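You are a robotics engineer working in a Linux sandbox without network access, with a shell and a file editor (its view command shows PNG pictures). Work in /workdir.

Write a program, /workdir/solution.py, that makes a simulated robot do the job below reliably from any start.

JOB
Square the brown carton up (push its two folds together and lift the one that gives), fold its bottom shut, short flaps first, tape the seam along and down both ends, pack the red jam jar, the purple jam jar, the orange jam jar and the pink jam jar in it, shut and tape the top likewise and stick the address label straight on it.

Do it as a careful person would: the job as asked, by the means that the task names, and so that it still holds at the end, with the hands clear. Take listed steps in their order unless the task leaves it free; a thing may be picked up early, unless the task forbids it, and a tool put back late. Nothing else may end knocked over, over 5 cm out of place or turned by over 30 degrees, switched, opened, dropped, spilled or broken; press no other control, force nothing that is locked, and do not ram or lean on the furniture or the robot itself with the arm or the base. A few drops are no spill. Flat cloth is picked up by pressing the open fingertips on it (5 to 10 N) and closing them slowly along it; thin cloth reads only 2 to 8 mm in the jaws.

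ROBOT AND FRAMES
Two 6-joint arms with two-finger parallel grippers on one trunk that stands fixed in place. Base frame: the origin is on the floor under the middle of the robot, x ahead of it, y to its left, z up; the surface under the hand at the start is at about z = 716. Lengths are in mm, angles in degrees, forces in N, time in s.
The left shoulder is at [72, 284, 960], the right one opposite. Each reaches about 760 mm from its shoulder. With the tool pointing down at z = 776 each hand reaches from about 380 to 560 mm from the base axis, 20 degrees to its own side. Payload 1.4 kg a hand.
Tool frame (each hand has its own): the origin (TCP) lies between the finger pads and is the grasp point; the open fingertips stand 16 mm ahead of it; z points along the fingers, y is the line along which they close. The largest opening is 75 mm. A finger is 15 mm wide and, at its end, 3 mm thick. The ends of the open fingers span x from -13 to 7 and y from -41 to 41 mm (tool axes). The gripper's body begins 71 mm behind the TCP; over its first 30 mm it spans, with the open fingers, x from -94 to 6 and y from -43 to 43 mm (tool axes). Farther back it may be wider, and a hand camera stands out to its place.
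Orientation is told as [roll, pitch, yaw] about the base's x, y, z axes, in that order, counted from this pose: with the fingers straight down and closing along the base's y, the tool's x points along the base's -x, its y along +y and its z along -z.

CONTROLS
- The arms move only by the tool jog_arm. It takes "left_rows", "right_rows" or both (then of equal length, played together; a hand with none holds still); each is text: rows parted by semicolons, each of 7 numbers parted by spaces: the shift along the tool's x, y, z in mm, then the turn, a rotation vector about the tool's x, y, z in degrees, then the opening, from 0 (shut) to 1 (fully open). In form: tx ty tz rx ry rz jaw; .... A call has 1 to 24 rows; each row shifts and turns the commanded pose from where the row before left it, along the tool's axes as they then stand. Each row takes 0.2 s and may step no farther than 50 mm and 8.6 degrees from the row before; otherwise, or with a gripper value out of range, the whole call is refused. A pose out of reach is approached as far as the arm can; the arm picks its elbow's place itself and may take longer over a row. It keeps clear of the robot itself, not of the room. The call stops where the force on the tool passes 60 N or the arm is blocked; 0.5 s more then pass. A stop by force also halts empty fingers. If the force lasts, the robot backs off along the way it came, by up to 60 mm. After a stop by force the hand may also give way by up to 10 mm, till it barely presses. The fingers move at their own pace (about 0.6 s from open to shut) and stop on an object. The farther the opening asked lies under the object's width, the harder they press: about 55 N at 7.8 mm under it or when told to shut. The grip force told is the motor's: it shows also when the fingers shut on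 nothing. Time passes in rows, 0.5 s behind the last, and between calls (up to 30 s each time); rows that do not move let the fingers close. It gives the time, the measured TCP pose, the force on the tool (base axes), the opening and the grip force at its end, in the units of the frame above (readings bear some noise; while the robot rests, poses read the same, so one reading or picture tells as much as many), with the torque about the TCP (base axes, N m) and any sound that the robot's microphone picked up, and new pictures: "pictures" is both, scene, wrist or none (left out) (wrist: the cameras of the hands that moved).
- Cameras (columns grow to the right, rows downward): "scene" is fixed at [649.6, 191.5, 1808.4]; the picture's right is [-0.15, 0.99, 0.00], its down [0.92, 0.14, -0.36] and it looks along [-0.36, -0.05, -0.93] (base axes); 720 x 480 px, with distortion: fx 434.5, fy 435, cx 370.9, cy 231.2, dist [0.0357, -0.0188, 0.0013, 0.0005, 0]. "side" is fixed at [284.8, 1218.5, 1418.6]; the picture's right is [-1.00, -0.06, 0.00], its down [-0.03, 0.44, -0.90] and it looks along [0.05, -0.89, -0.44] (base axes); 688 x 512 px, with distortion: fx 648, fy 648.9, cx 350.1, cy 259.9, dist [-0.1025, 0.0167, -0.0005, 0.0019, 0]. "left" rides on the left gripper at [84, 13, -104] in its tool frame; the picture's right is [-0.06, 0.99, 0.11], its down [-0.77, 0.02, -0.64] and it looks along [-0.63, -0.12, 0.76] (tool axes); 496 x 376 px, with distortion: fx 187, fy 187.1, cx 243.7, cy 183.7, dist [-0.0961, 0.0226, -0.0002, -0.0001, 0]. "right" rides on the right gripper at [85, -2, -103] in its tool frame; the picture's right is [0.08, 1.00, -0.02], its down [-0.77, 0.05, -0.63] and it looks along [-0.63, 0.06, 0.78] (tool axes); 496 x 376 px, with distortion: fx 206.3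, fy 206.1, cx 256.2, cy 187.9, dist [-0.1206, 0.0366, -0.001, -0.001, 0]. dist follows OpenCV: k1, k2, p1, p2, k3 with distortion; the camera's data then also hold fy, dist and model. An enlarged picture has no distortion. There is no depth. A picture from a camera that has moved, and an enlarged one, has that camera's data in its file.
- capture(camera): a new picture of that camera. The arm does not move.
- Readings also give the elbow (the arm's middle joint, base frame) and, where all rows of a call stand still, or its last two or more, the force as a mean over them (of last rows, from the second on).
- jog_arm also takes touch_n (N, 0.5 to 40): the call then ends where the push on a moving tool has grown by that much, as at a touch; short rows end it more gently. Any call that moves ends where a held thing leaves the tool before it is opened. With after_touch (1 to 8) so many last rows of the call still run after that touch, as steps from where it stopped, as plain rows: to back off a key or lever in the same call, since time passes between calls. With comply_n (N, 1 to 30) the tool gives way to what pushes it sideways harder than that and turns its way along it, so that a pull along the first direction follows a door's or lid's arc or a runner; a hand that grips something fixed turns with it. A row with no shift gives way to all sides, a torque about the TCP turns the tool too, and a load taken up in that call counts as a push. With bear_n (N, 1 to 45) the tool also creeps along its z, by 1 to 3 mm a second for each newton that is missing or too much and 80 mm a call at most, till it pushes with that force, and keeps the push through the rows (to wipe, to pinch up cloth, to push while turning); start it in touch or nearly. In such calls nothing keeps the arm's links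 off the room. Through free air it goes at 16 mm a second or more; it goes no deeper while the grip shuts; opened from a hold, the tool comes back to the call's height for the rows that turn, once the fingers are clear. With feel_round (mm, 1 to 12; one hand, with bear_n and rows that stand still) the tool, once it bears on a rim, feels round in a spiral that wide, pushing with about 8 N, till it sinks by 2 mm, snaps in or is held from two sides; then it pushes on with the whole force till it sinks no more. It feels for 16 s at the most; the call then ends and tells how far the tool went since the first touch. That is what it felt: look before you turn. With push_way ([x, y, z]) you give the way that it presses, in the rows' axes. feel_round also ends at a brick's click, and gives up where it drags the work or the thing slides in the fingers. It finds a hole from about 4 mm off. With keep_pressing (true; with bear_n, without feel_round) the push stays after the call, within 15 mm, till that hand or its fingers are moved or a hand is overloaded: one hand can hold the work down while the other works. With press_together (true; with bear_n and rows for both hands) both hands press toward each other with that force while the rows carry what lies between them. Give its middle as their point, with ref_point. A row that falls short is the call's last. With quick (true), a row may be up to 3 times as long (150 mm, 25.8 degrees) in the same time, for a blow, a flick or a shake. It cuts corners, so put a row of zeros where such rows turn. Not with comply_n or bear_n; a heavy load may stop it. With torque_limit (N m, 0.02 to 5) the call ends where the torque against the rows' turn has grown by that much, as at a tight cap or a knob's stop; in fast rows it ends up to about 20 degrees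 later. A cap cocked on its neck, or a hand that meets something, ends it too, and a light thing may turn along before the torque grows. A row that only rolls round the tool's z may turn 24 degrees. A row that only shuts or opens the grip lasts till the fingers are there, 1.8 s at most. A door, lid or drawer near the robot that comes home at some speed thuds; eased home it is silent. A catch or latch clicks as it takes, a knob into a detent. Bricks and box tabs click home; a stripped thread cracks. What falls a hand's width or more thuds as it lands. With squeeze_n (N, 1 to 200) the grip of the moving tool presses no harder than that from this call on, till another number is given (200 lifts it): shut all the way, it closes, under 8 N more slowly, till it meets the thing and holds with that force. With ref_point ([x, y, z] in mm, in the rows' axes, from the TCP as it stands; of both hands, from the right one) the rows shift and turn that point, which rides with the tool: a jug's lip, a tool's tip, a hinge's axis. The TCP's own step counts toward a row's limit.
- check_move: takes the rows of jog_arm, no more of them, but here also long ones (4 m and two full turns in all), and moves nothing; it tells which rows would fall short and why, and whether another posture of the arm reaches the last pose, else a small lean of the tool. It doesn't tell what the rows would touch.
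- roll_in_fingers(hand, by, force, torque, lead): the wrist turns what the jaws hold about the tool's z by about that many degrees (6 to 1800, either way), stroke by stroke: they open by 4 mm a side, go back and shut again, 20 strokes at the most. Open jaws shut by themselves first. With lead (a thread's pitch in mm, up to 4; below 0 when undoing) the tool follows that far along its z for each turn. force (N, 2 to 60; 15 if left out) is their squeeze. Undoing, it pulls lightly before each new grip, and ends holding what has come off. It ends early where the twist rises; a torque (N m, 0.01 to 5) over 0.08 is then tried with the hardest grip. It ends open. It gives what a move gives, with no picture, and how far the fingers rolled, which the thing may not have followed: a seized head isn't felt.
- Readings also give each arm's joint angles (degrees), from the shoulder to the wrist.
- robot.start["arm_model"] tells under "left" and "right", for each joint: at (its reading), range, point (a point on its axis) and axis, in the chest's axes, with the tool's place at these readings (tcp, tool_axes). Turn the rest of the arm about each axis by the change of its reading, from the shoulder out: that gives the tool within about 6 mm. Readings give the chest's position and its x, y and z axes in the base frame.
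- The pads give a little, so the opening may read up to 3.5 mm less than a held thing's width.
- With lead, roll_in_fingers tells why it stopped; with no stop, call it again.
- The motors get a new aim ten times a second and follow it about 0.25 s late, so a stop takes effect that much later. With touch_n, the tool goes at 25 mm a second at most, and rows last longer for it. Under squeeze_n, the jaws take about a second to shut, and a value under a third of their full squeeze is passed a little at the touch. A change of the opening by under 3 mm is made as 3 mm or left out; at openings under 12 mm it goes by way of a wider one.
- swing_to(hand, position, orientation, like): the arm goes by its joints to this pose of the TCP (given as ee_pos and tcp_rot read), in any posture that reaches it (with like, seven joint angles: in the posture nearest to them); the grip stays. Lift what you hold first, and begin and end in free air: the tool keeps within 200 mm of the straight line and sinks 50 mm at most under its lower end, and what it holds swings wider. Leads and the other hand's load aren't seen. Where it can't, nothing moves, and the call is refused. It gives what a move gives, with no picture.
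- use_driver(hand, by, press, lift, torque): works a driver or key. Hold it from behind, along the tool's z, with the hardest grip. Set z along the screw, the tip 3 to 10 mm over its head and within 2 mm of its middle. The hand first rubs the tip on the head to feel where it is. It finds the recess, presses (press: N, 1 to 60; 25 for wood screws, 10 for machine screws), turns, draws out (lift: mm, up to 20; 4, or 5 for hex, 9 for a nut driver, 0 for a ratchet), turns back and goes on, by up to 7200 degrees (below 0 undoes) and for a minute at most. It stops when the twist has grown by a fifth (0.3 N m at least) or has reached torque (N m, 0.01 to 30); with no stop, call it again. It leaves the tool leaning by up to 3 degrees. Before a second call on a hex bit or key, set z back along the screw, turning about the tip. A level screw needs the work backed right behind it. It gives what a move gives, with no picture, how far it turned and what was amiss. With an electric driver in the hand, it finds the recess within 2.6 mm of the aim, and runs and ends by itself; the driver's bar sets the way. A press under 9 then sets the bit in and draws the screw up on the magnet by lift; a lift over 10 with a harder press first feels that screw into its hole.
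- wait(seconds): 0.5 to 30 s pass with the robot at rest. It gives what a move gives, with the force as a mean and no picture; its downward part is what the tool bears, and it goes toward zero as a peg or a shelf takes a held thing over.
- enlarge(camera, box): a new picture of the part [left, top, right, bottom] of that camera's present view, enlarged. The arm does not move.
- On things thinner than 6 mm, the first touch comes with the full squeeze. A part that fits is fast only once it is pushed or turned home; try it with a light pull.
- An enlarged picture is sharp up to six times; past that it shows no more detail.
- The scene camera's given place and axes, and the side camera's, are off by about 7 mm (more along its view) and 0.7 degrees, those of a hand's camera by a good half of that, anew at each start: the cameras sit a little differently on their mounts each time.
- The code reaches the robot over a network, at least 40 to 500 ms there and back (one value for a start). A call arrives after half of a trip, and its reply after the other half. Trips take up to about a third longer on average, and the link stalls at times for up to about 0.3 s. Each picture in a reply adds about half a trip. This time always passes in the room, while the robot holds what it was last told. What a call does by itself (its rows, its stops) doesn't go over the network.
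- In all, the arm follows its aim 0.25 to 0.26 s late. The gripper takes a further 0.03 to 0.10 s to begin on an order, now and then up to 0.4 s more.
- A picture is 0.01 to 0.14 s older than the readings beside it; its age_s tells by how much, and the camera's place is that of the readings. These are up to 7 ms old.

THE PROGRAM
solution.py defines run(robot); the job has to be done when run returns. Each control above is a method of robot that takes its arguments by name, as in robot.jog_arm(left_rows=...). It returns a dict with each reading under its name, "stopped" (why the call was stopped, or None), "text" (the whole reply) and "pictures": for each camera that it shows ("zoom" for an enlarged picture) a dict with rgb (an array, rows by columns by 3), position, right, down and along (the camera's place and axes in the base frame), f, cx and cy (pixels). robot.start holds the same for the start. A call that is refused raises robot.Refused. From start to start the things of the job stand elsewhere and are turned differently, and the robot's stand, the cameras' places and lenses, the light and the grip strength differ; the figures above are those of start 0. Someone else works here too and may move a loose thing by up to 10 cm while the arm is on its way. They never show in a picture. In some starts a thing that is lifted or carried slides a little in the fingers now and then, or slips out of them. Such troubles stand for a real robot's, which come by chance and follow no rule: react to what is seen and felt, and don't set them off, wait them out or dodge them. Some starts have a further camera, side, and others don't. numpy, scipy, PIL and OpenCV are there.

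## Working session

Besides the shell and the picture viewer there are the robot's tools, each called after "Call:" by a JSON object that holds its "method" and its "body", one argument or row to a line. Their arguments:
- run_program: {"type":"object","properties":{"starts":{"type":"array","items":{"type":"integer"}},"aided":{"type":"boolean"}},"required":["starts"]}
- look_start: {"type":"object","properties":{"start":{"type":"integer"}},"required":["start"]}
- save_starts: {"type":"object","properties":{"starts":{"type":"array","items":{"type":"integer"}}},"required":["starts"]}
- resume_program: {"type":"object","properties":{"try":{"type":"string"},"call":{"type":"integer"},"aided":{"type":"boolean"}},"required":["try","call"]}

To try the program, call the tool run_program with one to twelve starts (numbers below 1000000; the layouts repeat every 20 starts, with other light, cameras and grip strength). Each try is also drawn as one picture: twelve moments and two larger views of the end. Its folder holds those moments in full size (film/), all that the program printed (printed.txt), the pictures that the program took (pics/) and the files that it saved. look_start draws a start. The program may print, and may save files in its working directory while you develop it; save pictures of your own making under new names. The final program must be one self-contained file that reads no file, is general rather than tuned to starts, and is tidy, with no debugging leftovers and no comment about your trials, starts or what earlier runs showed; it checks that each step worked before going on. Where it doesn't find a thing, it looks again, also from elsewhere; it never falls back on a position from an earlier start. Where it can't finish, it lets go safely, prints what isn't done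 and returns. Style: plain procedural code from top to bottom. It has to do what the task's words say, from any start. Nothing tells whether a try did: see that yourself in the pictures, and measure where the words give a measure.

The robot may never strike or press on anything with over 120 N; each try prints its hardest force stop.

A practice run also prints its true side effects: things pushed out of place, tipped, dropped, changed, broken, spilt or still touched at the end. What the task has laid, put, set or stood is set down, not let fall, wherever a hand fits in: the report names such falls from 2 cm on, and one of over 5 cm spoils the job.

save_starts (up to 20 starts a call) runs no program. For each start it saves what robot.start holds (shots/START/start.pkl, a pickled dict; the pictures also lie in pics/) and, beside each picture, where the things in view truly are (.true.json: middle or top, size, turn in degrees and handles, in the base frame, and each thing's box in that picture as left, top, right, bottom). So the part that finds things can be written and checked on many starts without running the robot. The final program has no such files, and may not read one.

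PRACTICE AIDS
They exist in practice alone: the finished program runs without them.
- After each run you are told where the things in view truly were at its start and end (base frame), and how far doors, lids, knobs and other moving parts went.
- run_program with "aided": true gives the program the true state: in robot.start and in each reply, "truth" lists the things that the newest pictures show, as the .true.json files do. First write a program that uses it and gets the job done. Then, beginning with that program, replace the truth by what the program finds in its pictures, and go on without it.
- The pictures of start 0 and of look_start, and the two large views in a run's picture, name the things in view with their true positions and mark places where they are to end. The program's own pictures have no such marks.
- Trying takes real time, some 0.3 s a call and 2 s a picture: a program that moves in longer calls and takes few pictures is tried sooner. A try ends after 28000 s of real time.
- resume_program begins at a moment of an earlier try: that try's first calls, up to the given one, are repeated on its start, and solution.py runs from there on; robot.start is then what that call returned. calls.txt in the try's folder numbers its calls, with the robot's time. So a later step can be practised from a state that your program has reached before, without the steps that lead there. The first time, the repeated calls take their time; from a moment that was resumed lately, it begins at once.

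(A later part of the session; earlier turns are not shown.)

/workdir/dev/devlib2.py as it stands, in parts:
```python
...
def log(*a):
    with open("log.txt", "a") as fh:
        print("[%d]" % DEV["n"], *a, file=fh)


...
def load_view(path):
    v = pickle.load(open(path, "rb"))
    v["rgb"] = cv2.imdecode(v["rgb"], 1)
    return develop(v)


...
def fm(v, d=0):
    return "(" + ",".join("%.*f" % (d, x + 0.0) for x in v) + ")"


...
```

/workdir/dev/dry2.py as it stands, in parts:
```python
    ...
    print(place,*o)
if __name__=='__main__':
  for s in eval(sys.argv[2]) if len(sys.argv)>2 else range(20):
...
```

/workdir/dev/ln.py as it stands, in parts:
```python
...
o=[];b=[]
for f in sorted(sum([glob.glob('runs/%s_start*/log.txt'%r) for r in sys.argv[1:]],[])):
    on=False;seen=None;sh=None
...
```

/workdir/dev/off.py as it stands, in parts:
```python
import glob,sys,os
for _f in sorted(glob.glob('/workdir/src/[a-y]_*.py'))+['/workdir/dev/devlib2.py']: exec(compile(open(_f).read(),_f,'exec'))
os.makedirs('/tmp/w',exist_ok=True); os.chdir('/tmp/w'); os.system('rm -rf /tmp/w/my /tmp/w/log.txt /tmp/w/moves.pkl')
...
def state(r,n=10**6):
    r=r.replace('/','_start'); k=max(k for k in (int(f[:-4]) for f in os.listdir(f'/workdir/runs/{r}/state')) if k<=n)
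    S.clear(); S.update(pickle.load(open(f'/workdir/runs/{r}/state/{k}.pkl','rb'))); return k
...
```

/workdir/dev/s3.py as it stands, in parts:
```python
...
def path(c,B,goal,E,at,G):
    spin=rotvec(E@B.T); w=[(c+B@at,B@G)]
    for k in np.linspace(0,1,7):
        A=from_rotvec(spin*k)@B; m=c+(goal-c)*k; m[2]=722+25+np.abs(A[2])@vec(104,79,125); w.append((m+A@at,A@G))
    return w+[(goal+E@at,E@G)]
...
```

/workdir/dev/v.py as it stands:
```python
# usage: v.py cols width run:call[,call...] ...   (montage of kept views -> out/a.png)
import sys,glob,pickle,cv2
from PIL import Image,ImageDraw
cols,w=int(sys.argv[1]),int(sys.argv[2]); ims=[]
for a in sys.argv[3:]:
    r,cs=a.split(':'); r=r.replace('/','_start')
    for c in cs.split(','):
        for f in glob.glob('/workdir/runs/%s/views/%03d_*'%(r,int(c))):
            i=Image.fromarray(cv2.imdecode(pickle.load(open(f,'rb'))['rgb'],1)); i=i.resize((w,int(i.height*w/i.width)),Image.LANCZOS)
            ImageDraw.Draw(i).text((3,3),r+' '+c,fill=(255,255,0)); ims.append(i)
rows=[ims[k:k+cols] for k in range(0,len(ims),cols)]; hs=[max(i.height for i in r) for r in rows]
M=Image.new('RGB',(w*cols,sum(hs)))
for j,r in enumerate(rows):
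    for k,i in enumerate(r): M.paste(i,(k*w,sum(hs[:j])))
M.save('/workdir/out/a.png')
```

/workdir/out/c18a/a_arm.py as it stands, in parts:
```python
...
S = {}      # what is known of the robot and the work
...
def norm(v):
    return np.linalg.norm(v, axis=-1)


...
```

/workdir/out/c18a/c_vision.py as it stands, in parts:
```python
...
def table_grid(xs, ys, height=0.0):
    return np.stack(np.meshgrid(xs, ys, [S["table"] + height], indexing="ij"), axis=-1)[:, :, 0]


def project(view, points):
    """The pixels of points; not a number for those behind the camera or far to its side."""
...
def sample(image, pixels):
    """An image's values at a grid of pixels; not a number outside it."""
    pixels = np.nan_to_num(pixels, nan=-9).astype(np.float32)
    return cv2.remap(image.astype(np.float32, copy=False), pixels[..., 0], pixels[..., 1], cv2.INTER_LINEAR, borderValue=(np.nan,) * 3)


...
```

Call:
{"method": "run_program", "body": {
  "starts": [0,2,4,7,10,11,17,19],
  "aided": true
}}

```text
start 0: the program ran to its end; ended at 262 s after 141 calls; force stops 0; side effects: none; picture: runs/103_start0/film.png
truly, at the start (base frame, mm): brown carton middle [369.0, 43.0, 718.0], turned -121.0 degrees; jam jar middle [200.0, -473.0, 756.0], turned 165.0 degrees; brown carton inside top [333.0, 65.0, 794.0], turned -121.0 degrees; jam jar middle [276.0, -470.0, 756.0], turned 31.0 degrees; jam jar middle [204.0, -359.0, 756.0], turned -46.0 degrees; jam jar middle [297.0, -369.0, 756.0], turned 140.0 degrees; address label middle [305.0, 418.0, 791.0], turned -88.0 degrees; brown carton back bottom flap middle [218.0, -41.0, 727.0], turned to 0.0 degrees (shut 90.0, open 0.0); brown carton back wall middle [292.0, -85.0, 727.0], turned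 to 178.0 degrees (shut 90.0, open 0.0); brown carton right bottom flap middle [208.0, -64.0, 720.0], turned to -0.0 degrees (shut 90.0, open 0.0); brown carton right wall middle [279.0, -107.0, 720.0], turned to 2.0 degrees (shut 90.0, open 0.0); brown carton front bottom flap middle [295.0, 88.0, 718.0], turned to 0.0 degrees (shut 90.0, open 0.0); brown carton left bottom flap middle [311.0, 107.0, 724.0], turned to 0.0 degrees (shut 90.0, open 0.0); brown carton left wall middle [382.0, 65.0, 724.0], turned to 2.0 degrees (shut 90.0, open 0.0); brown carton back top flap middle [366.0, -130.0, 727.0], turned to 0.0 degrees (shut 90.0, open 0.0); brown carton right top flap middle [350.0, -149.0, 720.0], turned to -0.0 degrees (shut 90.0, open 0.0)
truly, at the end (base frame, mm): brown carton middle [369.0, 43.0, 718.0], turned -121.0 degrees; jam jar middle [208.0, -470.0, 756.0], turned 160.0 degrees; brown carton inside top [333.0, 65.0, 794.0], turned -121.0 degrees; jam jar middle [316.0, -444.0, 748.0], turned 157.0 degrees; jam jar middle [254.0, -339.0, 752.0], turned -7.0 degrees; jam jar middle [348.0, -349.0, 752.0], turned -161.0 degrees; address label middle [305.0, 418.0, 791.0], turned -88.0 degrees; hand towel middle [186.0, -833.0, 877.0], its own corners [[44.0, -1067.0, 877.0], [342.0, -1050.0, 877.0], [322.0, -608.0, 877.0], [24.0, -625.0, 877.0]], 100% lying open; soap bar drawer middle [213.0, -768.0, 771.0], slid to 0.0 (shut 0.0, open 270.0); jar tray middle [259.0, -417.0, 721.0], turned 173.0 degrees; label feeder middle [331.0, 419.0, 753.0], turned -88.0 degrees
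truly, parts that move: brown carton back bottom flap turns from 90 (shut) to 0 (open) degrees: 0 at the start, 0 to 0 on the way, 0 at the end; brown carton back wall turns from 90 (shut) to 0 (open) degrees: 178 at the start, 178 to 178 on the way, 178 at the end; brown carton right bottom flap turns from 90 (shut) to 0 (open) degrees: -0 at the start, -0 to -0 on the way, -0 at the end; brown carton right wall turns from 90 (shut) to 0 (open) degrees: 2 at the start, 2 to 2 on the way, 2 at the end; brown carton front bottom flap turns from 90 (shut) to 0 (open) degrees: 0 at the start, 0 to 0 on the way, 0 at the end; brown carton left bottom flap turns from 90 (shut) to 0 (open) degrees: 0 at the start, 0 to 0 on the way, 0 at the end; brown carton left wall turns from 90 (shut) to 0 (open) degrees: 2 at the start, 2 to 2 on the way, 2 at the end; brown carton back top flap turns from 90 (shut) to 0 (open) degrees: 0 at the start, 0 to 0 on the way, 0 at the end

start 2: the program ran to its end; ended at 284 s after 142 calls; force stops 0; side effects: none; picture: runs/103_start2/film.png
truly, at the start (base frame, mm): jam jar middle [361.0, -297.0, 760.0], turned 146.0 degrees; brown carton inside top [461.0, 131.0, 797.0], turned -116.0 degrees; jam jar middle [409.0, -232.0, 760.0], turned 15.0 degrees; jam jar middle [455.0, -356.0, 760.0], turned -19.0 degrees; jam jar middle [480.0, -281.0, 760.0], turned 119.0 degrees; address label middle [549.0, 507.0, 793.0], turned -115.0 degrees; hand towel middle [296.0, -746.0, 879.0], its own corners [[135.0, -967.0, 879.0], [434.0, -975.0, 879.0], [450.0, -533.0, 879.0], [151.0, -525.0, 879.0]], 100% lying open; soap bar drawer middle [329.0, -684.0, 774.0], slid to 0.0 (shut 0.0, open 270.0); jar tray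 middle [424.0, -307.0, 724.0], turned 54.0 degrees; label feeder middle [572.0, 495.0, 756.0], turned -115.0 degrees; red tape gun middle [530.0, 320.0, 747.0], turned 0.0 degrees; brown carton left bottom flap middle [436.0, 171.0, 727.0], turned to 0.0 degrees (shut 90.0, open 0.0); brown carton front bottom flap middle [422.0, 150.0, 720.0], turned to 0.0 degrees (shut 90.0, open 0.0)
truly, at the end (base frame, mm): brown carton middle [499.0, 112.0, 720.0], turned -116.0 degrees; jam jar middle [367.0, -306.0, 760.0], turned 139.0 degrees; brown carton inside top [461.0, 131.0, 797.0], turned -116.0 degrees; jam jar middle [297.0, -151.0, 746.0], turned -83.0 degrees; jam jar middle [443.0, -364.0, 760.0], turned -36.0 degrees; jam jar middle [426.0, -263.0, 751.0], turned 36.0 degrees; address label middle [549.0, 507.0, 793.0], turned -115.0 degrees; hand towel middle [294.0, -736.0, 879.0], its own corners [[142.0, -963.0, 879.0], [441.0, -959.0, 879.0], [439.0, -520.0, 879.0], [143.0, -521.0, 879.0]], 100% lying open; soap bar drawer middle [329.0, -684.0, 774.0], slid to 0.0 (shut 0.0, open 270.0)
truly, parts that move: soap bar drawer slides from 0 (shut) to 270 (open) mm: 0 at the start, 0 to 0 on the way, 0 at the end; brown carton left bottom flap turns from 90 (shut) to 0 (open) degrees: 0 at the start, 0 to 0 on the way, 0 at the end; brown carton front bottom flap turns from 90 (shut) to 0 (open) degrees: 0 at the start, 0 to 0 on the way, 0 at the end; moth block drawer slides from 0 (shut) to 270 (open) mm: 0 at the start, 0 to 0 on the way, 0 at the end; brown carton left wall turns from 90 (shut) to 0 (open) degrees: 2 at the start, 2 to 2 on the way, 2 at the end; brown carton back bottom flap turns from 90 (shut) to 0 (open) degrees: 0 at the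 start, 0 to 0 on the way, 0 at the end; brown carton back wall turns from 90 (shut) to 0 (open) degrees: 178 at the start, 178 to 178 on the way, 178 at the end; brown carton left top flap turns from 90 (shut) to 0 (open) degrees: 0 at the start, 0 to 0 on the way, 0 at the end

start 4: the program ran to its end; ended at 220 s after 141 calls; force stops 0; side effects: none; picture: runs/103_start4/film.png
truly, at the start (base frame, mm): brown carton middle [321.0, 45.0, 730.0], turned -89.0 degrees; jam jar middle [297.0, -417.0, 769.0], turned 116.0 degrees; brown carton inside top [279.0, 45.0, 807.0], turned -89.0 degrees; jam jar middle [307.0, -343.0, 769.0], turned 126.0 degrees; jam jar middle [227.0, -348.0, 769.0], turned 51.0 degrees; jam jar middle [229.0, -415.0, 769.0], turned 14.0 degrees; address label middle [430.0, 412.0, 804.0], turned -97.0 degrees; label feeder middle [456.0, 409.0, 766.0], turned -97.0 degrees; red tape gun middle [370.0, 246.0, 757.0], turned 3.0 degrees; jar tray middle [275.0, -385.0, 734.0], turned 174.0 degrees; brown carton right bottom flap middle [241.0, -130.0, 733.0], turned to -0.0 degrees (shut 90.0, open 0.0); brown carton back wall middle [323.0, -104.0, 739.0], turned to 178.0 degrees (shut 90.0, open 0.0); brown carton back bottom flap middle [236.0, -105.0, 739.0], turned to 0.0 degrees (shut 90.0, open 0.0); brown carton back top flap middle [409.0, -104.0, 739.0], turned to 0.0 degrees (shut 90.0, open 0.0); brown carton left wall middle [321.0, 71.0, 737.0], turned to 2.0 degrees (shut 90.0, open 0.0); brown carton left bottom flap middle [239.0, 70.0, 737.0], turned to 0.0 degrees (shut 90.0, open 0.0)
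truly, at the end (base frame, mm): brown carton middle [315.0, 48.0, 730.0], turned -85.0 degrees; jam jar middle [296.0, -424.0, 769.0], turned 105.0 degrees; brown carton inside top [273.0, 45.0, 807.0], turned -85.0 degrees; jam jar middle [541.0, -177.0, 756.0], turned 33.0 degrees; jam jar middle [278.0, -333.0, 761.0], turned 119.0 degrees; jam jar middle [201.0, -443.0, 764.0], turned -23.0 degrees; address label middle [430.0, 412.0, 804.0], turned -97.0 degrees; hand towel middle [151.0, -811.0, 889.0], its own corners [[-7.0, -1034.0, 889.0], [292.0, -1039.0, 889.0], [303.0, -596.0, 889.0], [5.0, -591.0, 889.0]], 100% lying open; soap bar drawer middle [183.0, -748.0, 784.0], slid to 0.0 (shut 0.0, open 270.0); jar tray middle [274.0, -385.0, 734.0], turned 174.0 degrees
truly, parts that move: brown carton right bottom flap turns from 90 (shut) to 0 (open) degrees: -0 at the start, -0 to -0 on the way, -0 at the end; brown carton back wall turns from 90 (shut) to 0 (open) degrees: 178 at the start, 178 to 178 on the way, 178 at the end; brown carton back bottom flap turns from 90 (shut) to 0 (open) degrees: 0 at the start, 0 to 0 on the way, 0 at the end; brown carton back top flap turns from 90 (shut) to 0 (open) degrees: 0 at the start, 0 to 0.1 on the way, 0.1 at the end; brown carton left wall turns from 90 (shut) to 0 (open) degrees: 2 at the start, 2 to 2 on the way, 2 at the end; brown carton left bottom flap turns from 90 (shut) to 0 (open) degrees: 0 at the start, 0 to 0 on the way, 0 at the end; soap bar drawer slides from 0 (shut) to 270 (open) mm: 0 at the start, 0 to 0 on the way, 0 at the end; moth block drawer slides from 0 (shut) to 270 (open) mm: 0 at the start, 0 to 0 on the way, 0 at the end

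start 7: the program ran to its end; ended at 242 s after 141 calls; force stops 0; side effects: none; picture: runs/103_start7/film.png
truly, at the start (base frame, mm): brown carton middle [425.0, -54.0, 725.0], turned -115.0 degrees; jam jar middle [414.0, -411.0, 763.0], turned 178.0 degrees; brown carton inside top [387.0, -36.0, 802.0], turned -115.0 degrees; jam jar middle [430.0, -516.0, 763.0], turned -149.0 degrees; jam jar middle [326.0, -513.0, 763.0], turned 113.0 degrees; jam jar middle [331.0, -434.0, 763.0], turned -36.0 degrees; address label middle [481.0, 346.0, 799.0], turned -104.0 degrees; label feeder middle [506.0, 340.0, 761.0], turned -104.0 degrees; red tape gun middle [456.0, 195.0, 752.0], turned -5.0 degrees; hand towel middle [174.0, -869.0, 884.0], its own corners [[5.0, -1082.0, 884.0], [303.0, -1104.0, 884.0], [338.0, -663.0, 884.0], [40.0, -641.0, 884.0]], 100% lying open; soap bar drawer middle [210.0, -808.0, 779.0], slid to 0.0 (shut 0.0, open 270.0); jar tray middle [375.0, -462.0, 729.0], turned 176.0 degrees; brown carton left bottom flap middle [361.0, 4.0, 732.0], turned to 0.0 degrees (shut 90.0, open 0.0); brown carton front bottom flap middle [347.0, -17.0, 725.0], turned to 0.0 degrees (shut 90.0, open 0.0)
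truly, at the end (base frame, mm): brown carton middle [425.0, -54.0, 725.0], turned -115.0 degrees; jam jar middle [399.0, -386.0, 759.0], turned -164.0 degrees; brown carton inside top [387.0, -36.0, 802.0], turned -115.0 degrees; jam jar middle [395.0, -523.0, 755.0], turned -92.0 degrees; jam jar middle [319.0, -507.0, 755.0], turned 53.0 degrees; jam jar middle [356.0, -417.0, 763.0], turned -48.0 degrees; address label middle [481.0, 346.0, 799.0], turned -104.0 degrees; hand towel middle [174.0, -869.0, 884.0], its own corners [[5.0, -1082.0, 884.0], [303.0, -1104.0, 884.0], [338.0, -663.0, 884.0], [40.0, -641.0, 884.0]], 100% lying open; soap bar drawer middle [210.0, -808.0, 779.0], slid to 0.0 (shut 0.0, open 270.0); jar tray middle [375.0, -462.0, 729.0], turned 176.0 degrees
truly, parts that move: soap bar drawer slides from 0 (shut) to 270 (open) mm: 0 at the start, 0 to 0 on the way, 0 at the end; brown carton left bottom flap turns from 90 (shut) to 0 (open) degrees: 0 at the start, 0 to 0 on the way, 0 at the end; brown carton front bottom flap turns from 90 (shut) to 0 (open) degrees: 0 at the start, 0 to 0 on the way, 0 at the end; brown carton right top flap turns from 90 (shut) to 0 (open) degrees: -0 at the start, -0 to -0 on the way, -0 at the end; brown carton back top flap turns from 90 (shut) to 0 (open) degrees: 0 at the start, 0 to 0 on the way, 0 at the end; brown carton right wall turns from 90 (shut) to 0 (open) degrees: 2 at the start, 2 to 2 on the way, 2 at the end; brown carton back wall turns from 90 (shut) to 0 (open) degrees: 178 at the start, 178 to 178 on the way, 178 at the end; brown carton right bottom flap turns from 90 (shut) to 0 (open) degrees: -0 at the start, -0 to -0 on the way, -0 at the end

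start 10: the program ran to its end; ended at 222 s after 141 calls; force stops 0; side effects: jam peach on the floor; picture: runs/103_start10/film.png
truly, at the start (base frame, mm): brown carton middle [360.0, 188.0, 722.0], turned -88.0 degrees; jam jar middle [407.0, -265.0, 759.0], turned -36.0 degrees; brown carton inside top [318.0, 187.0, 799.0], turned -88.0 degrees; jam jar middle [459.0, -202.0, 759.0], turned -87.0 degrees; jam jar middle [336.0, -184.0, 759.0], turned -140.0 degrees; jam jar middle [422.0, -131.0, 759.0], turned 127.0 degrees; address label middle [370.0, 560.0, 796.0], turned -51.0 degrees; jar tray middle [410.0, -191.0, 726.0], turned 132.0 degrees; brown carton right bottom flap middle [285.0, 10.0, 725.0], turned to -0.0 degrees (shut 90.0, open 0.0); brown carton back bottom flap middle [280.0, 35.0, 731.0], turned to 0.0 degrees (shut 90.0, open 0.0); brown carton left bottom flap middle [277.0, 210.0, 729.0], turned to 0.0 degrees (shut 90.0, open 0.0); brown carton back wall middle [366.0, 39.0, 731.0], turned to 178.0 degrees (shut 90.0, open 0.0); brown carton front bottom flap middle [274.0, 185.0, 722.0], turned to 0.0 degrees (shut 90.0, open 0.0); brown carton left wall middle [359.0, 214.0, 729.0], turned to 2.0 degrees (shut 90.0, open 0.0); brown carton back top flap middle [452.0, 42.0, 731.0], turned to 0.0 degrees (shut 90.0, open 0.0); brown carton left top flap middle [442.0, 217.0, 729.0], turned to 0.0 degrees (shut 90.0, open 0.0)
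truly, at the end (base frame, mm): brown carton middle [364.0, 192.0, 722.0], turned -90.0 degrees; jam jar middle [355.0, -302.0, 752.0], turned -57.0 degrees; brown carton inside top [322.0, 192.0, 799.0], turned -90.0 degrees; jam jar middle [412.0, -172.0, 751.0], turned -118.0 degrees; jam jar middle [229.0, -473.0, 26.0], turned 65.0 degrees; jam jar middle [365.0, -81.0, 752.0], turned -7.0 degrees; address label middle [370.0, 560.0, 796.0], turned -51.0 degrees; hand towel middle [337.0, -679.0, 881.0], its own corners [[210.0, -920.0, 881.0], [507.0, -886.0, 881.0], [460.0, -446.0, 881.0], [163.0, -480.0, 881.0]], 100% lying open; soap bar drawer middle [361.0, -612.0, 776.0], slid to 0.0 (shut 0.0, open 270.0); label feeder middle [390.0, 577.0, 758.0], turned -51.0 degrees
truly, parts that move: brown carton right bottom flap turns from 90 (shut) to 0 (open) degrees: -0 at the start, -0 to -0 on the way, -0 at the end; brown carton back bottom flap turns from 90 (shut) to 0 (open) degrees: 0 at the start, 0 to 0 on the way, 0 at the end; brown carton left bottom flap turns from 90 (shut) to 0 (open) degrees: 0 at the start, 0 to 0 on the way, 0 at the end; brown carton back wall turns from 90 (shut) to 0 (open) degrees: 178 at the start, 178 to 178 on the way, 178 at the end; brown carton front bottom flap turns from 90 (shut) to 0 (open) degrees: 0 at the start, 0 to 0 on the way, 0 at the end; brown carton left wall turns from 90 (shut) to 0 (open) degrees: 2 at the start, 2 to 2 on the way, 2 at the end; brown carton back top flap turns from 90 (shut) to 0 (open) degrees: 0 at the start, 0 to 0 on the way, 0 at the end; brown carton left top flap turns from 90 (shut) to 0 (open) degrees: 0 at the start, 0 to 0 on the way, 0 at the end

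start 11: the program ran to its end; ended at 213 s after 141 calls; force stops 0; side effects: none; picture: runs/103_start11/film.png
truly, at the start (base frame, mm): brown carton middle [348.0, 9.0, 730.0], turned -93.0 degrees; jam jar middle [367.0, -402.0, 765.0], turned 61.0 degrees; brown carton inside top [306.0, 11.0, 807.0], turned -93.0 degrees; jam jar middle [301.0, -464.0, 765.0], turned 128.0 degrees; jam jar middle [327.0, -524.0, 765.0], turned -150.0 degrees; jam jar middle [400.0, -490.0, 765.0], turned -28.0 degrees; address label middle [375.0, 349.0, 803.0], turned -93.0 degrees; brown carton left bottom flap middle [267.0, 38.0, 736.0], turned to 0.0 degrees (shut 90.0, open 0.0); brown carton front bottom flap middle [261.0, 13.0, 730.0], turned to 0.0 degrees (shut 90.0, open 0.0); brown carton left wall middle [349.0, 34.0, 736.0], turned to 2.0 degrees (shut 90.0, open 0.0); brown carton back bottom flap middle [253.0, -136.0, 739.0], turned to 0.0 degrees (shut 90.0, open 0.0); jar tray middle [350.0, -479.0, 734.0], turned -149.0 degrees; brown carton back wall middle [340.0, -141.0, 739.0], turned to 178.0 degrees (shut 90.0, open 0.0); brown carton right bottom flap middle [256.0, -162.0, 732.0], turned to -0.0 degrees (shut 90.0, open 0.0); brown carton left top flap middle [431.0, 29.0, 736.0], turned to 0.0 degrees (shut 90.0, open 0.0); brown carton front top flap middle [434.0, 4.0, 730.0], turned to 0.0 degrees (shut 90.0, open 0.0)
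truly, at the end (base frame, mm): brown carton middle [348.0, 9.0, 730.0], turned -93.0 degrees; jam jar middle [588.0, -383.0, 753.0], turned -21.0 degrees; brown carton inside top [306.0, 11.0, 807.0], turned -93.0 degrees; jam jar middle [283.0, -447.0, 765.0], turned 86.0 degrees; jam jar middle [348.0, -487.0, 757.0], turned 149.0 degrees; jam jar middle [402.0, -530.0, 757.0], turned -59.0 degrees; address label middle [375.0, 349.0, 803.0], turned -93.0 degrees; hand towel middle [155.0, -862.0, 889.0], its own corners [[0.0, -1087.0, 889.0], [299.0, -1088.0, 889.0], [304.0, -645.0, 889.0], [5.0, -644.0, 889.0]], 100% lying open; soap bar drawer middle [186.0, -799.0, 784.0], slid to 0.0 (shut 0.0, open 270.0); jar tray middle [350.0, -479.0, 734.0], turned -149.0 degrees
truly, parts that move: brown carton left bottom flap turns from 90 (shut) to 0 (open) degrees: 0 at the start, 0 to 0 on the way, 0 at the end; brown carton front bottom flap turns from 90 (shut) to 0 (open) degrees: 0 at the start, 0 to 0 on the way, 0 at the end; brown carton left wall turns from 90 (shut) to 0 (open) degrees: 2 at the start, 2 to 2 on the way, 2 at the end; brown carton back bottom flap turns from 90 (shut) to 0 (open) degrees: 0 at the start, 0 to 0 on the way, 0 at the end; brown carton back wall turns from 90 (shut) to 0 (open) degrees: 178 at the start, 178 to 178 on the way, 178 at the end; brown carton right bottom flap turns from 90 (shut) to 0 (open) degrees: -0 at the start, -0 to -0 on the way, -0 at the end; brown carton left top flap turns from 90 (shut) to 0 (open) degrees: 0 at the start, 0 to 0 on the way, 0 at the end; brown carton front top flap turns from 90 (shut) to 0 (open) degrees: 0 at the start, 0 to 0 on the way, 0 at the end

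start 17: the program ran to its end; ended at 216 s after 141 calls; force stops 0; side effects: none; picture: runs/103_start17/film.png
truly, at the start (base frame, mm): brown carton middle [413.0, -35.0, 726.0], turned -88.0 degrees; jam jar middle [502.0, -402.0, 765.0], turned 76.0 degrees; brown carton inside top [371.0, -36.0, 803.0], turned -88.0 degrees; jam jar middle [464.0, -479.0, 765.0], turned 95.0 degrees; jam jar middle [534.0, -497.0, 765.0], turned -80.0 degrees; jam jar middle [436.0, -386.0, 765.0], turned 14.0 degrees; address label middle [367.0, 360.0, 799.0], turned -115.0 degrees; label feeder middle [390.0, 349.0, 762.0], turned -115.0 degrees; hand towel middle [302.0, -889.0, 885.0], its own corners [[166.0, -1126.0, 885.0], [464.0, -1102.0, 885.0], [433.0, -661.0, 885.0], [135.0, -684.0, 885.0]], 100% lying open; soap bar drawer middle [328.0, -824.0, 780.0], slid to 0.0 (shut 0.0, open 270.0); red tape gun middle [424.0, 184.0, 753.0], turned 2.0 degrees; jar tray middle [482.0, -443.0, 730.0], turned -171.0 degrees; brown carton left bottom flap middle [330.0, -13.0, 732.0], turned to 0.0 degrees (shut 90.0, open 0.0)
truly, at the end (base frame, mm): brown carton middle [413.0, -35.0, 726.0], turned -88.0 degrees; jam jar middle [498.0, -408.0, 765.0], turned 64.0 degrees; brown carton inside top [371.0, -36.0, 803.0], turned -88.0 degrees; jam jar middle [478.0, -490.0, 765.0], turned 140.0 degrees; jam jar middle [546.0, -494.0, 765.0], turned -113.0 degrees; jam jar middle [414.0, -381.0, 759.0], turned 8.0 degrees; address label middle [367.0, 360.0, 799.0], turned -115.0 degrees; hand towel middle [302.0, -889.0, 885.0], its own corners [[166.0, -1126.0, 885.0], [464.0, -1102.0, 885.0], [433.0, -661.0, 885.0], [135.0, -684.0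, 885.0]], 100% lying open; soap bar drawer middle [328.0, -824.0, 780.0], slid to 0.0 (shut 0.0, open 270.0)
truly, parts that move: soap bar drawer slides from 0 (shut) to 270 (open) mm: 0 at the start, 0 to 0 on the way, 0 at the end; brown carton left bottom flap turns from 90 (shut) to 0 (open) degrees: 0 at the start, 0 to 0 on the way, 0 at the end; brown carton right bottom flap turns from 90 (shut) to 0 (open) degrees: -0 at the start, -0 to -0 on the way, -0 at the end; brown carton back bottom flap turns from 90 (shut) to 0 (open) degrees: 0 at the start, 0 to 0 on the way, 0 at the end; brown carton right wall turns from 90 (shut) to 0 (open) degrees: 2 at the start, 2 to 2 on the way, 2 at the end; brown carton back wall turns from 90 (shut) to 0 (open) degrees: 178 at the start, 178 to 178 on the way, 178 at the end; brown carton right top flap turns from 90 (shut) to 0 (open) degrees: -0 at the start, -0 to -0 on the way, -0 at the end; brown carton left wall turns from 90 (shut) to 0 (open) degrees: 2 at the start, 2 to 2 on the way, 2 at the end

start 19: the program ran to its end; ended at 214 s after 141 calls; force stops 0; side effects: none; picture: runs/103_start19/film.png
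truly, at the start (base frame, mm): brown carton middle [441.0, 152.0, 726.0], turned -85.0 degrees; jam jar middle [397.0, -208.0, 762.0], turned -114.0 degrees; brown carton inside top [399.0, 149.0, 803.0], turned -85.0 degrees; jam jar middle [423.0, -276.0, 762.0], turned 78.0 degrees; jam jar middle [462.0, -184.0, 762.0], turned -109.0 degrees; jam jar middle [492.0, -284.0, 762.0], turned -29.0 degrees; address label middle [448.0, 555.0, 800.0], turned -91.0 degrees; brown carton left bottom flap middle [357.0, 171.0, 733.0], turned to 0.0 degrees (shut 90.0, open 0.0); brown carton front bottom flap middle [355.0, 145.0, 726.0], turned to 0.0 degrees (shut 90.0, open 0.0); brown carton left wall middle [439.0, 177.0, 733.0], turned to 2.0 degrees (shut 90.0, open 0.0); brown carton left top flap middle [522.0, 184.0, 733.0], turned to 0.0 degrees (shut 90.0, open 0.0); brown carton front top flap middle [527.0, 159.0, 726.0], turned to 0.0 degrees (shut 90.0, open 0.0); brown carton back bottom flap middle [367.0, -4.0, 735.0], turned to 0.0 degrees (shut 90.0, open 0.0); brown carton back wall middle [453.0, 3.0, 735.0], turned to 178.0 degrees (shut 90.0, open 0.0); brown carton right bottom flap middle [373.0, -29.0, 729.0], turned to -0.0 degrees (shut 90.0, open 0.0); hand towel middle [390.0, -713.0, 885.0], its own corners [[259.0, -953.0, 885.0], [556.0, -923.0, 885.0], [516.0, -483.0, 885.0], [219.0, -512.0, 885.0]], 100% lying open
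truly, at the end (base frame, mm): brown carton middle [441.0, 152.0, 726.0], turned -85.0 degrees; jam jar middle [390.0, -199.0, 762.0], turned -108.0 degrees; brown carton inside top [399.0, 149.0, 803.0], turned -85.0 degrees; jam jar middle [385.0, -266.0, 757.0], turned 73.0 degrees; jam jar middle [475.0, -181.0, 762.0], turned -124.0 degrees; jam jar middle [503.0, -287.0, 762.0], turned 7.0 degrees; address label middle [448.0, 555.0, 800.0], turned -91.0 degrees; hand towel middle [390.0, -713.0, 885.0], its own corners [[259.0, -953.0, 885.0], [556.0, -923.0, 885.0], [516.0, -483.0, 885.0], [219.0, -512.0, 885.0]], 100% lying open; soap bar drawer middle [415.0, -647.0, 780.0], slid to 0.0 (shut 0.0, open 270.0); label feeder middle [474.0, 554.0, 762.0], turned -91.0 degrees
truly, parts that move: brown carton left bottom flap turns from 90 (shut) to 0 (open) degrees: 0 at the start, 0 to 0 on the way, 0 at the end; brown carton front bottom flap turns from 90 (shut) to 0 (open) degrees: 0 at the start, 0 to 0 on the way, 0 at the end; brown carton left wall turns from 90 (shut) to 0 (open) degrees: 2 at the start, 2 to 2 on the way, 2 at the end; brown carton left top flap turns from 90 (shut) to 0 (open) degrees: 0 at the start, 0 to 0 on the way, 0 at the end; brown carton front top flap turns from 90 (shut) to 0 (open) degrees: 0 at the start, 0 to 0 on the way, 0 at the end; brown carton back bottom flap turns from 90 (shut) to 0 (open) degrees: 0 at the start, 0 to 0 on the way, 0 at the end; brown carton back wall turns from 90 (shut) to 0 (open) degrees: 178 at the start, 178 to 178 on the way, 178 at the end; brown carton right bottom flap turns from 90 (shut) to 0 (open) degrees: -0 at the start, -0 to -0 on the way, -0 at the end
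```

```bash
cd /workdir && python3 - <<'E'
import glob,re,os
a=[]
for d in sorted(glob.glob('runs/103_start*')):
    last=None
    for l in open(d+'/log.txt'):
        if 'LAID' in l:
            t=re.findall(r'\)(\d+)/',l); n=int(l[1:l.index(']')]); s=d.split('start')[1]
            k=sum(int(x)>30 for x in t)
            if k and k!=last: print(s,n,t,end='; '); a.append('103/%s:%d'%(s,n))
            last=k
os.system('python3 dev/v.py 5 390 '+' '.join(a))
E
```

```text
0 81 ['0', '0', '81', '0']; 0 101 ['0', '0', '81', '90']; 0 120 ['0', '90', '81', '81']; 10 81 ['0', '0', '0', '102']; 10 101 ['0', '90', '0', '102']; 10 120 ['0', '90', '90', '102']; 10 140 ['103', '90', '90', '102']; 11 81 ['0', '0', '90', '0']; 11 101 ['0', '0', '90', '90']; 11 140 ['90', '0', '90', '90']; 17 120 ['0', '0', '0', '82']; 19 140 ['0', '84', '0', '0']; 2 81 ['0', '90', '0', '0']; 2 121 ['0', '90', '0', '90']; 4 81 ['0', '90', '0', '0']; 4 101 ['0', '90', '90', '0']; 4 140 ['0', '90', '90', '84']; 7 81 ['0', '0', '90', '0']; 7 101 ['0', '90', '90', '0']; 7 140 ['81', '90', '90', '0']; 
```

View /workdir/out/a.png

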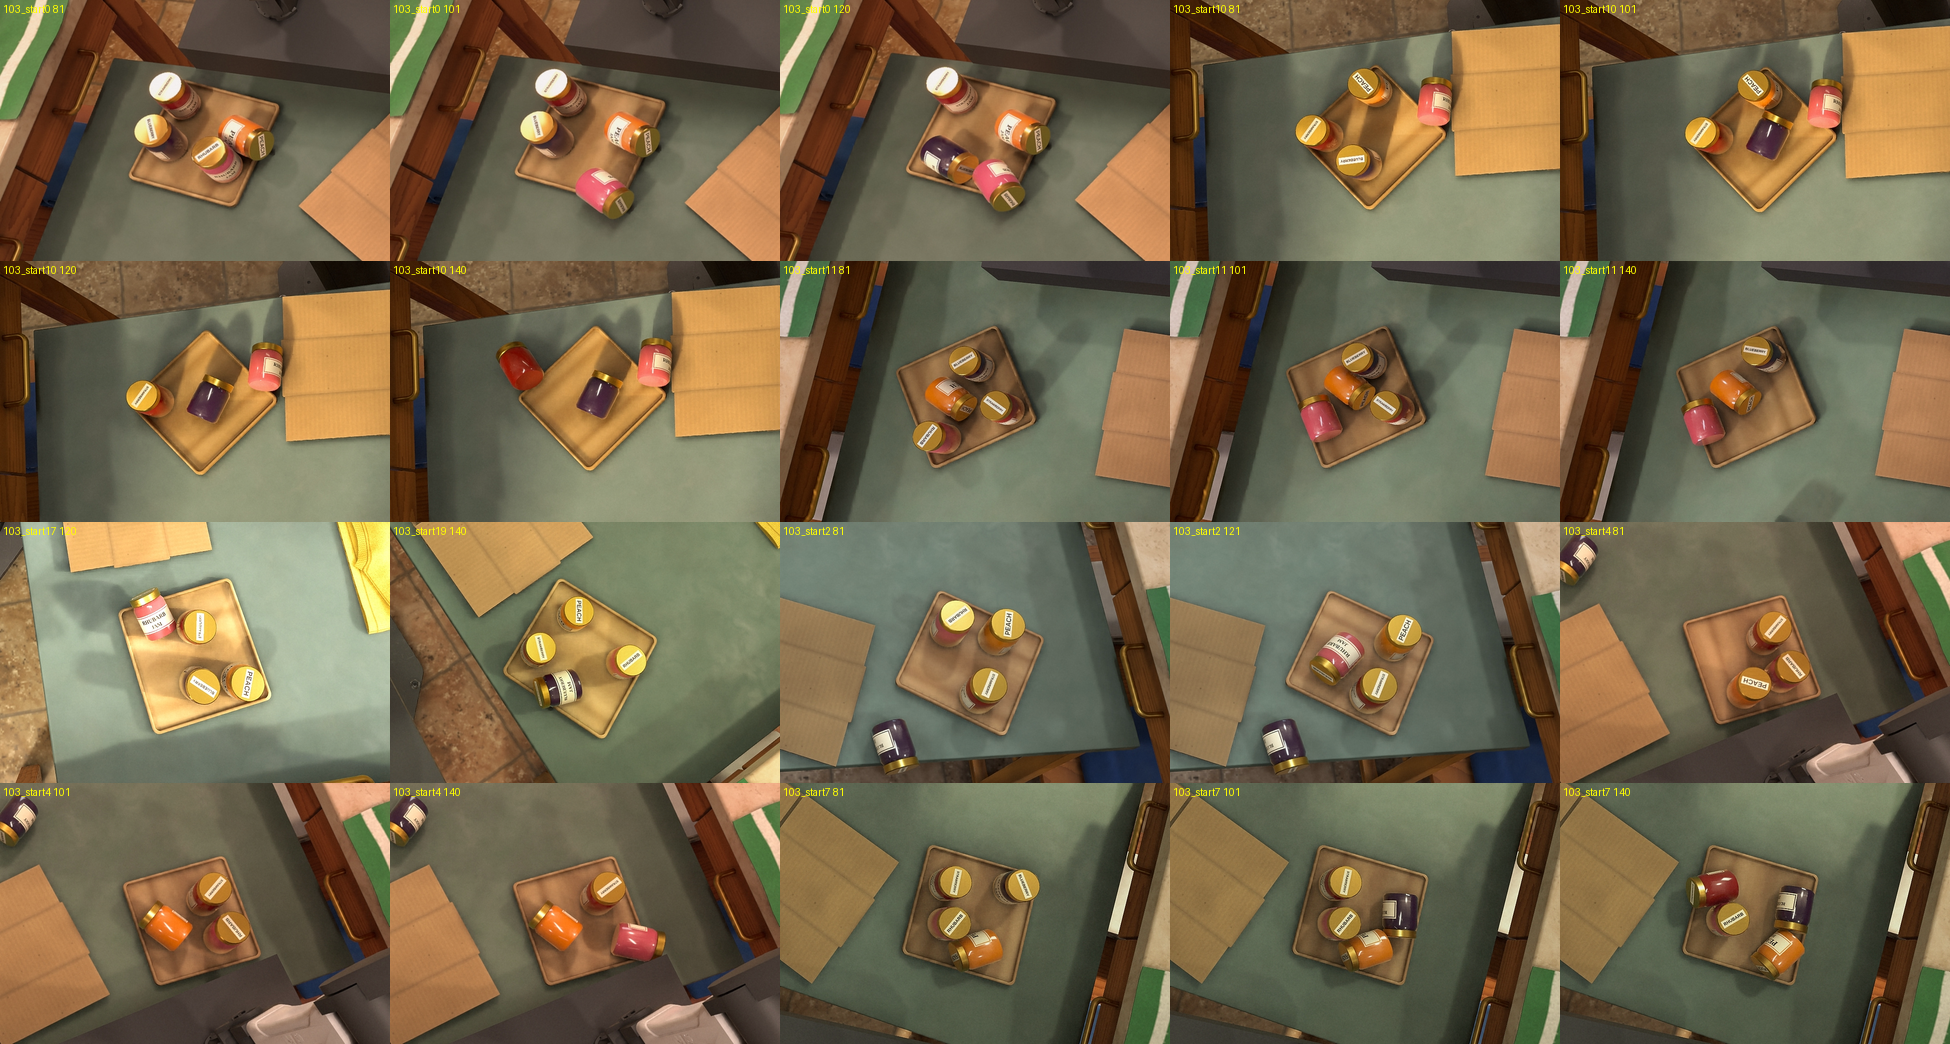

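```bash
cd /workdir && cat > /tmp/e3.py <<'E'
import sys; sys.path.insert(0,'/workdir/dev')
from off import *
C=[('103/%d'%s,n) for s,ns in {0:(81,101,120),10:(81,101,120,140),11:(81,101,140),17:(120,),19:(140,),2:(81,121),4:(81,101,140),7:(81,101,140)}.items() for n in ns]+[('092/74',433)]
if __name__=='__main__':
  ims=[]
  for r,n in C[:20]:
    state(r,n); v=load_view('/workdir/runs/%s/views/%03d_scene.pkl'%(r.replace('/','_start'),n))
    steps=np.arange(-80,81,4)
    P=table_grid(S['tray'][0]+steps,S['tray'][1]+steps)
    h=sample(v['hues'],project(v,P)).reshape(-1,3)
    dens=(norm(h[:,None,:2]-h[None,::5,:2])<0.08).sum(axis=1); tray=h[dens.argmax()]
    print(r,n,fm(tray,2),fm(np.nanmedian(h,axis=0),2))
    H=v['hues']
    t=np.clip(H[...,:2]@tray[:2]/(tray[:2]@tray[:2]),0,1.25)
    foreign=np.minimum(norm((H-tray)[...,:2]),norm(H[...,:2]))
    gold=H[...,1]-H[...,0]
    im=np.dstack([np.clip(foreign/0.5,0,1),np.clip((gold-0.1)/0.6,0,1),(foreign>0.25)*0.6])*255
    ims.append(cv2.resize(im.astype(np.uint8),(390,260)))
  cv2.imwrite('/workdir/out/a.png',np.vstack([np.hstack(ims[k:k+5]) for k in range(0,20,5)])[...,::-1])
E
python3 /tmp/e3.py | awk 'NR%2'
```

```text
103/0 81 (0.36,0.27,-0.18) (0.36,0.27,-0.05)
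103/0 120 (0.37,0.27,-0.52) (0.35,0.27,-0.01)
103/10 101 (0.38,0.44,-0.19) (0.38,0.45,-0.27)
103/10 140 (0.37,0.44,-0.18) (0.35,0.44,-0.11)
103/11 101 (0.39,0.23,-0.20) (0.40,0.24,-0.26)
103/17 120 (0.33,0.34,0.03) (0.32,0.35,0.03)
103/2 81 (0.37,0.25,0.02) (0.38,0.25,-0.07)
103/4 81 (0.35,0.20,-0.25) (0.34,0.20,0.04)
103/4 140 (0.37,0.20,-0.27) (0.35,0.19,-0.03)
103/7 101 (0.36,0.21,-0.17) (0.34,0.21,-0.04)
```

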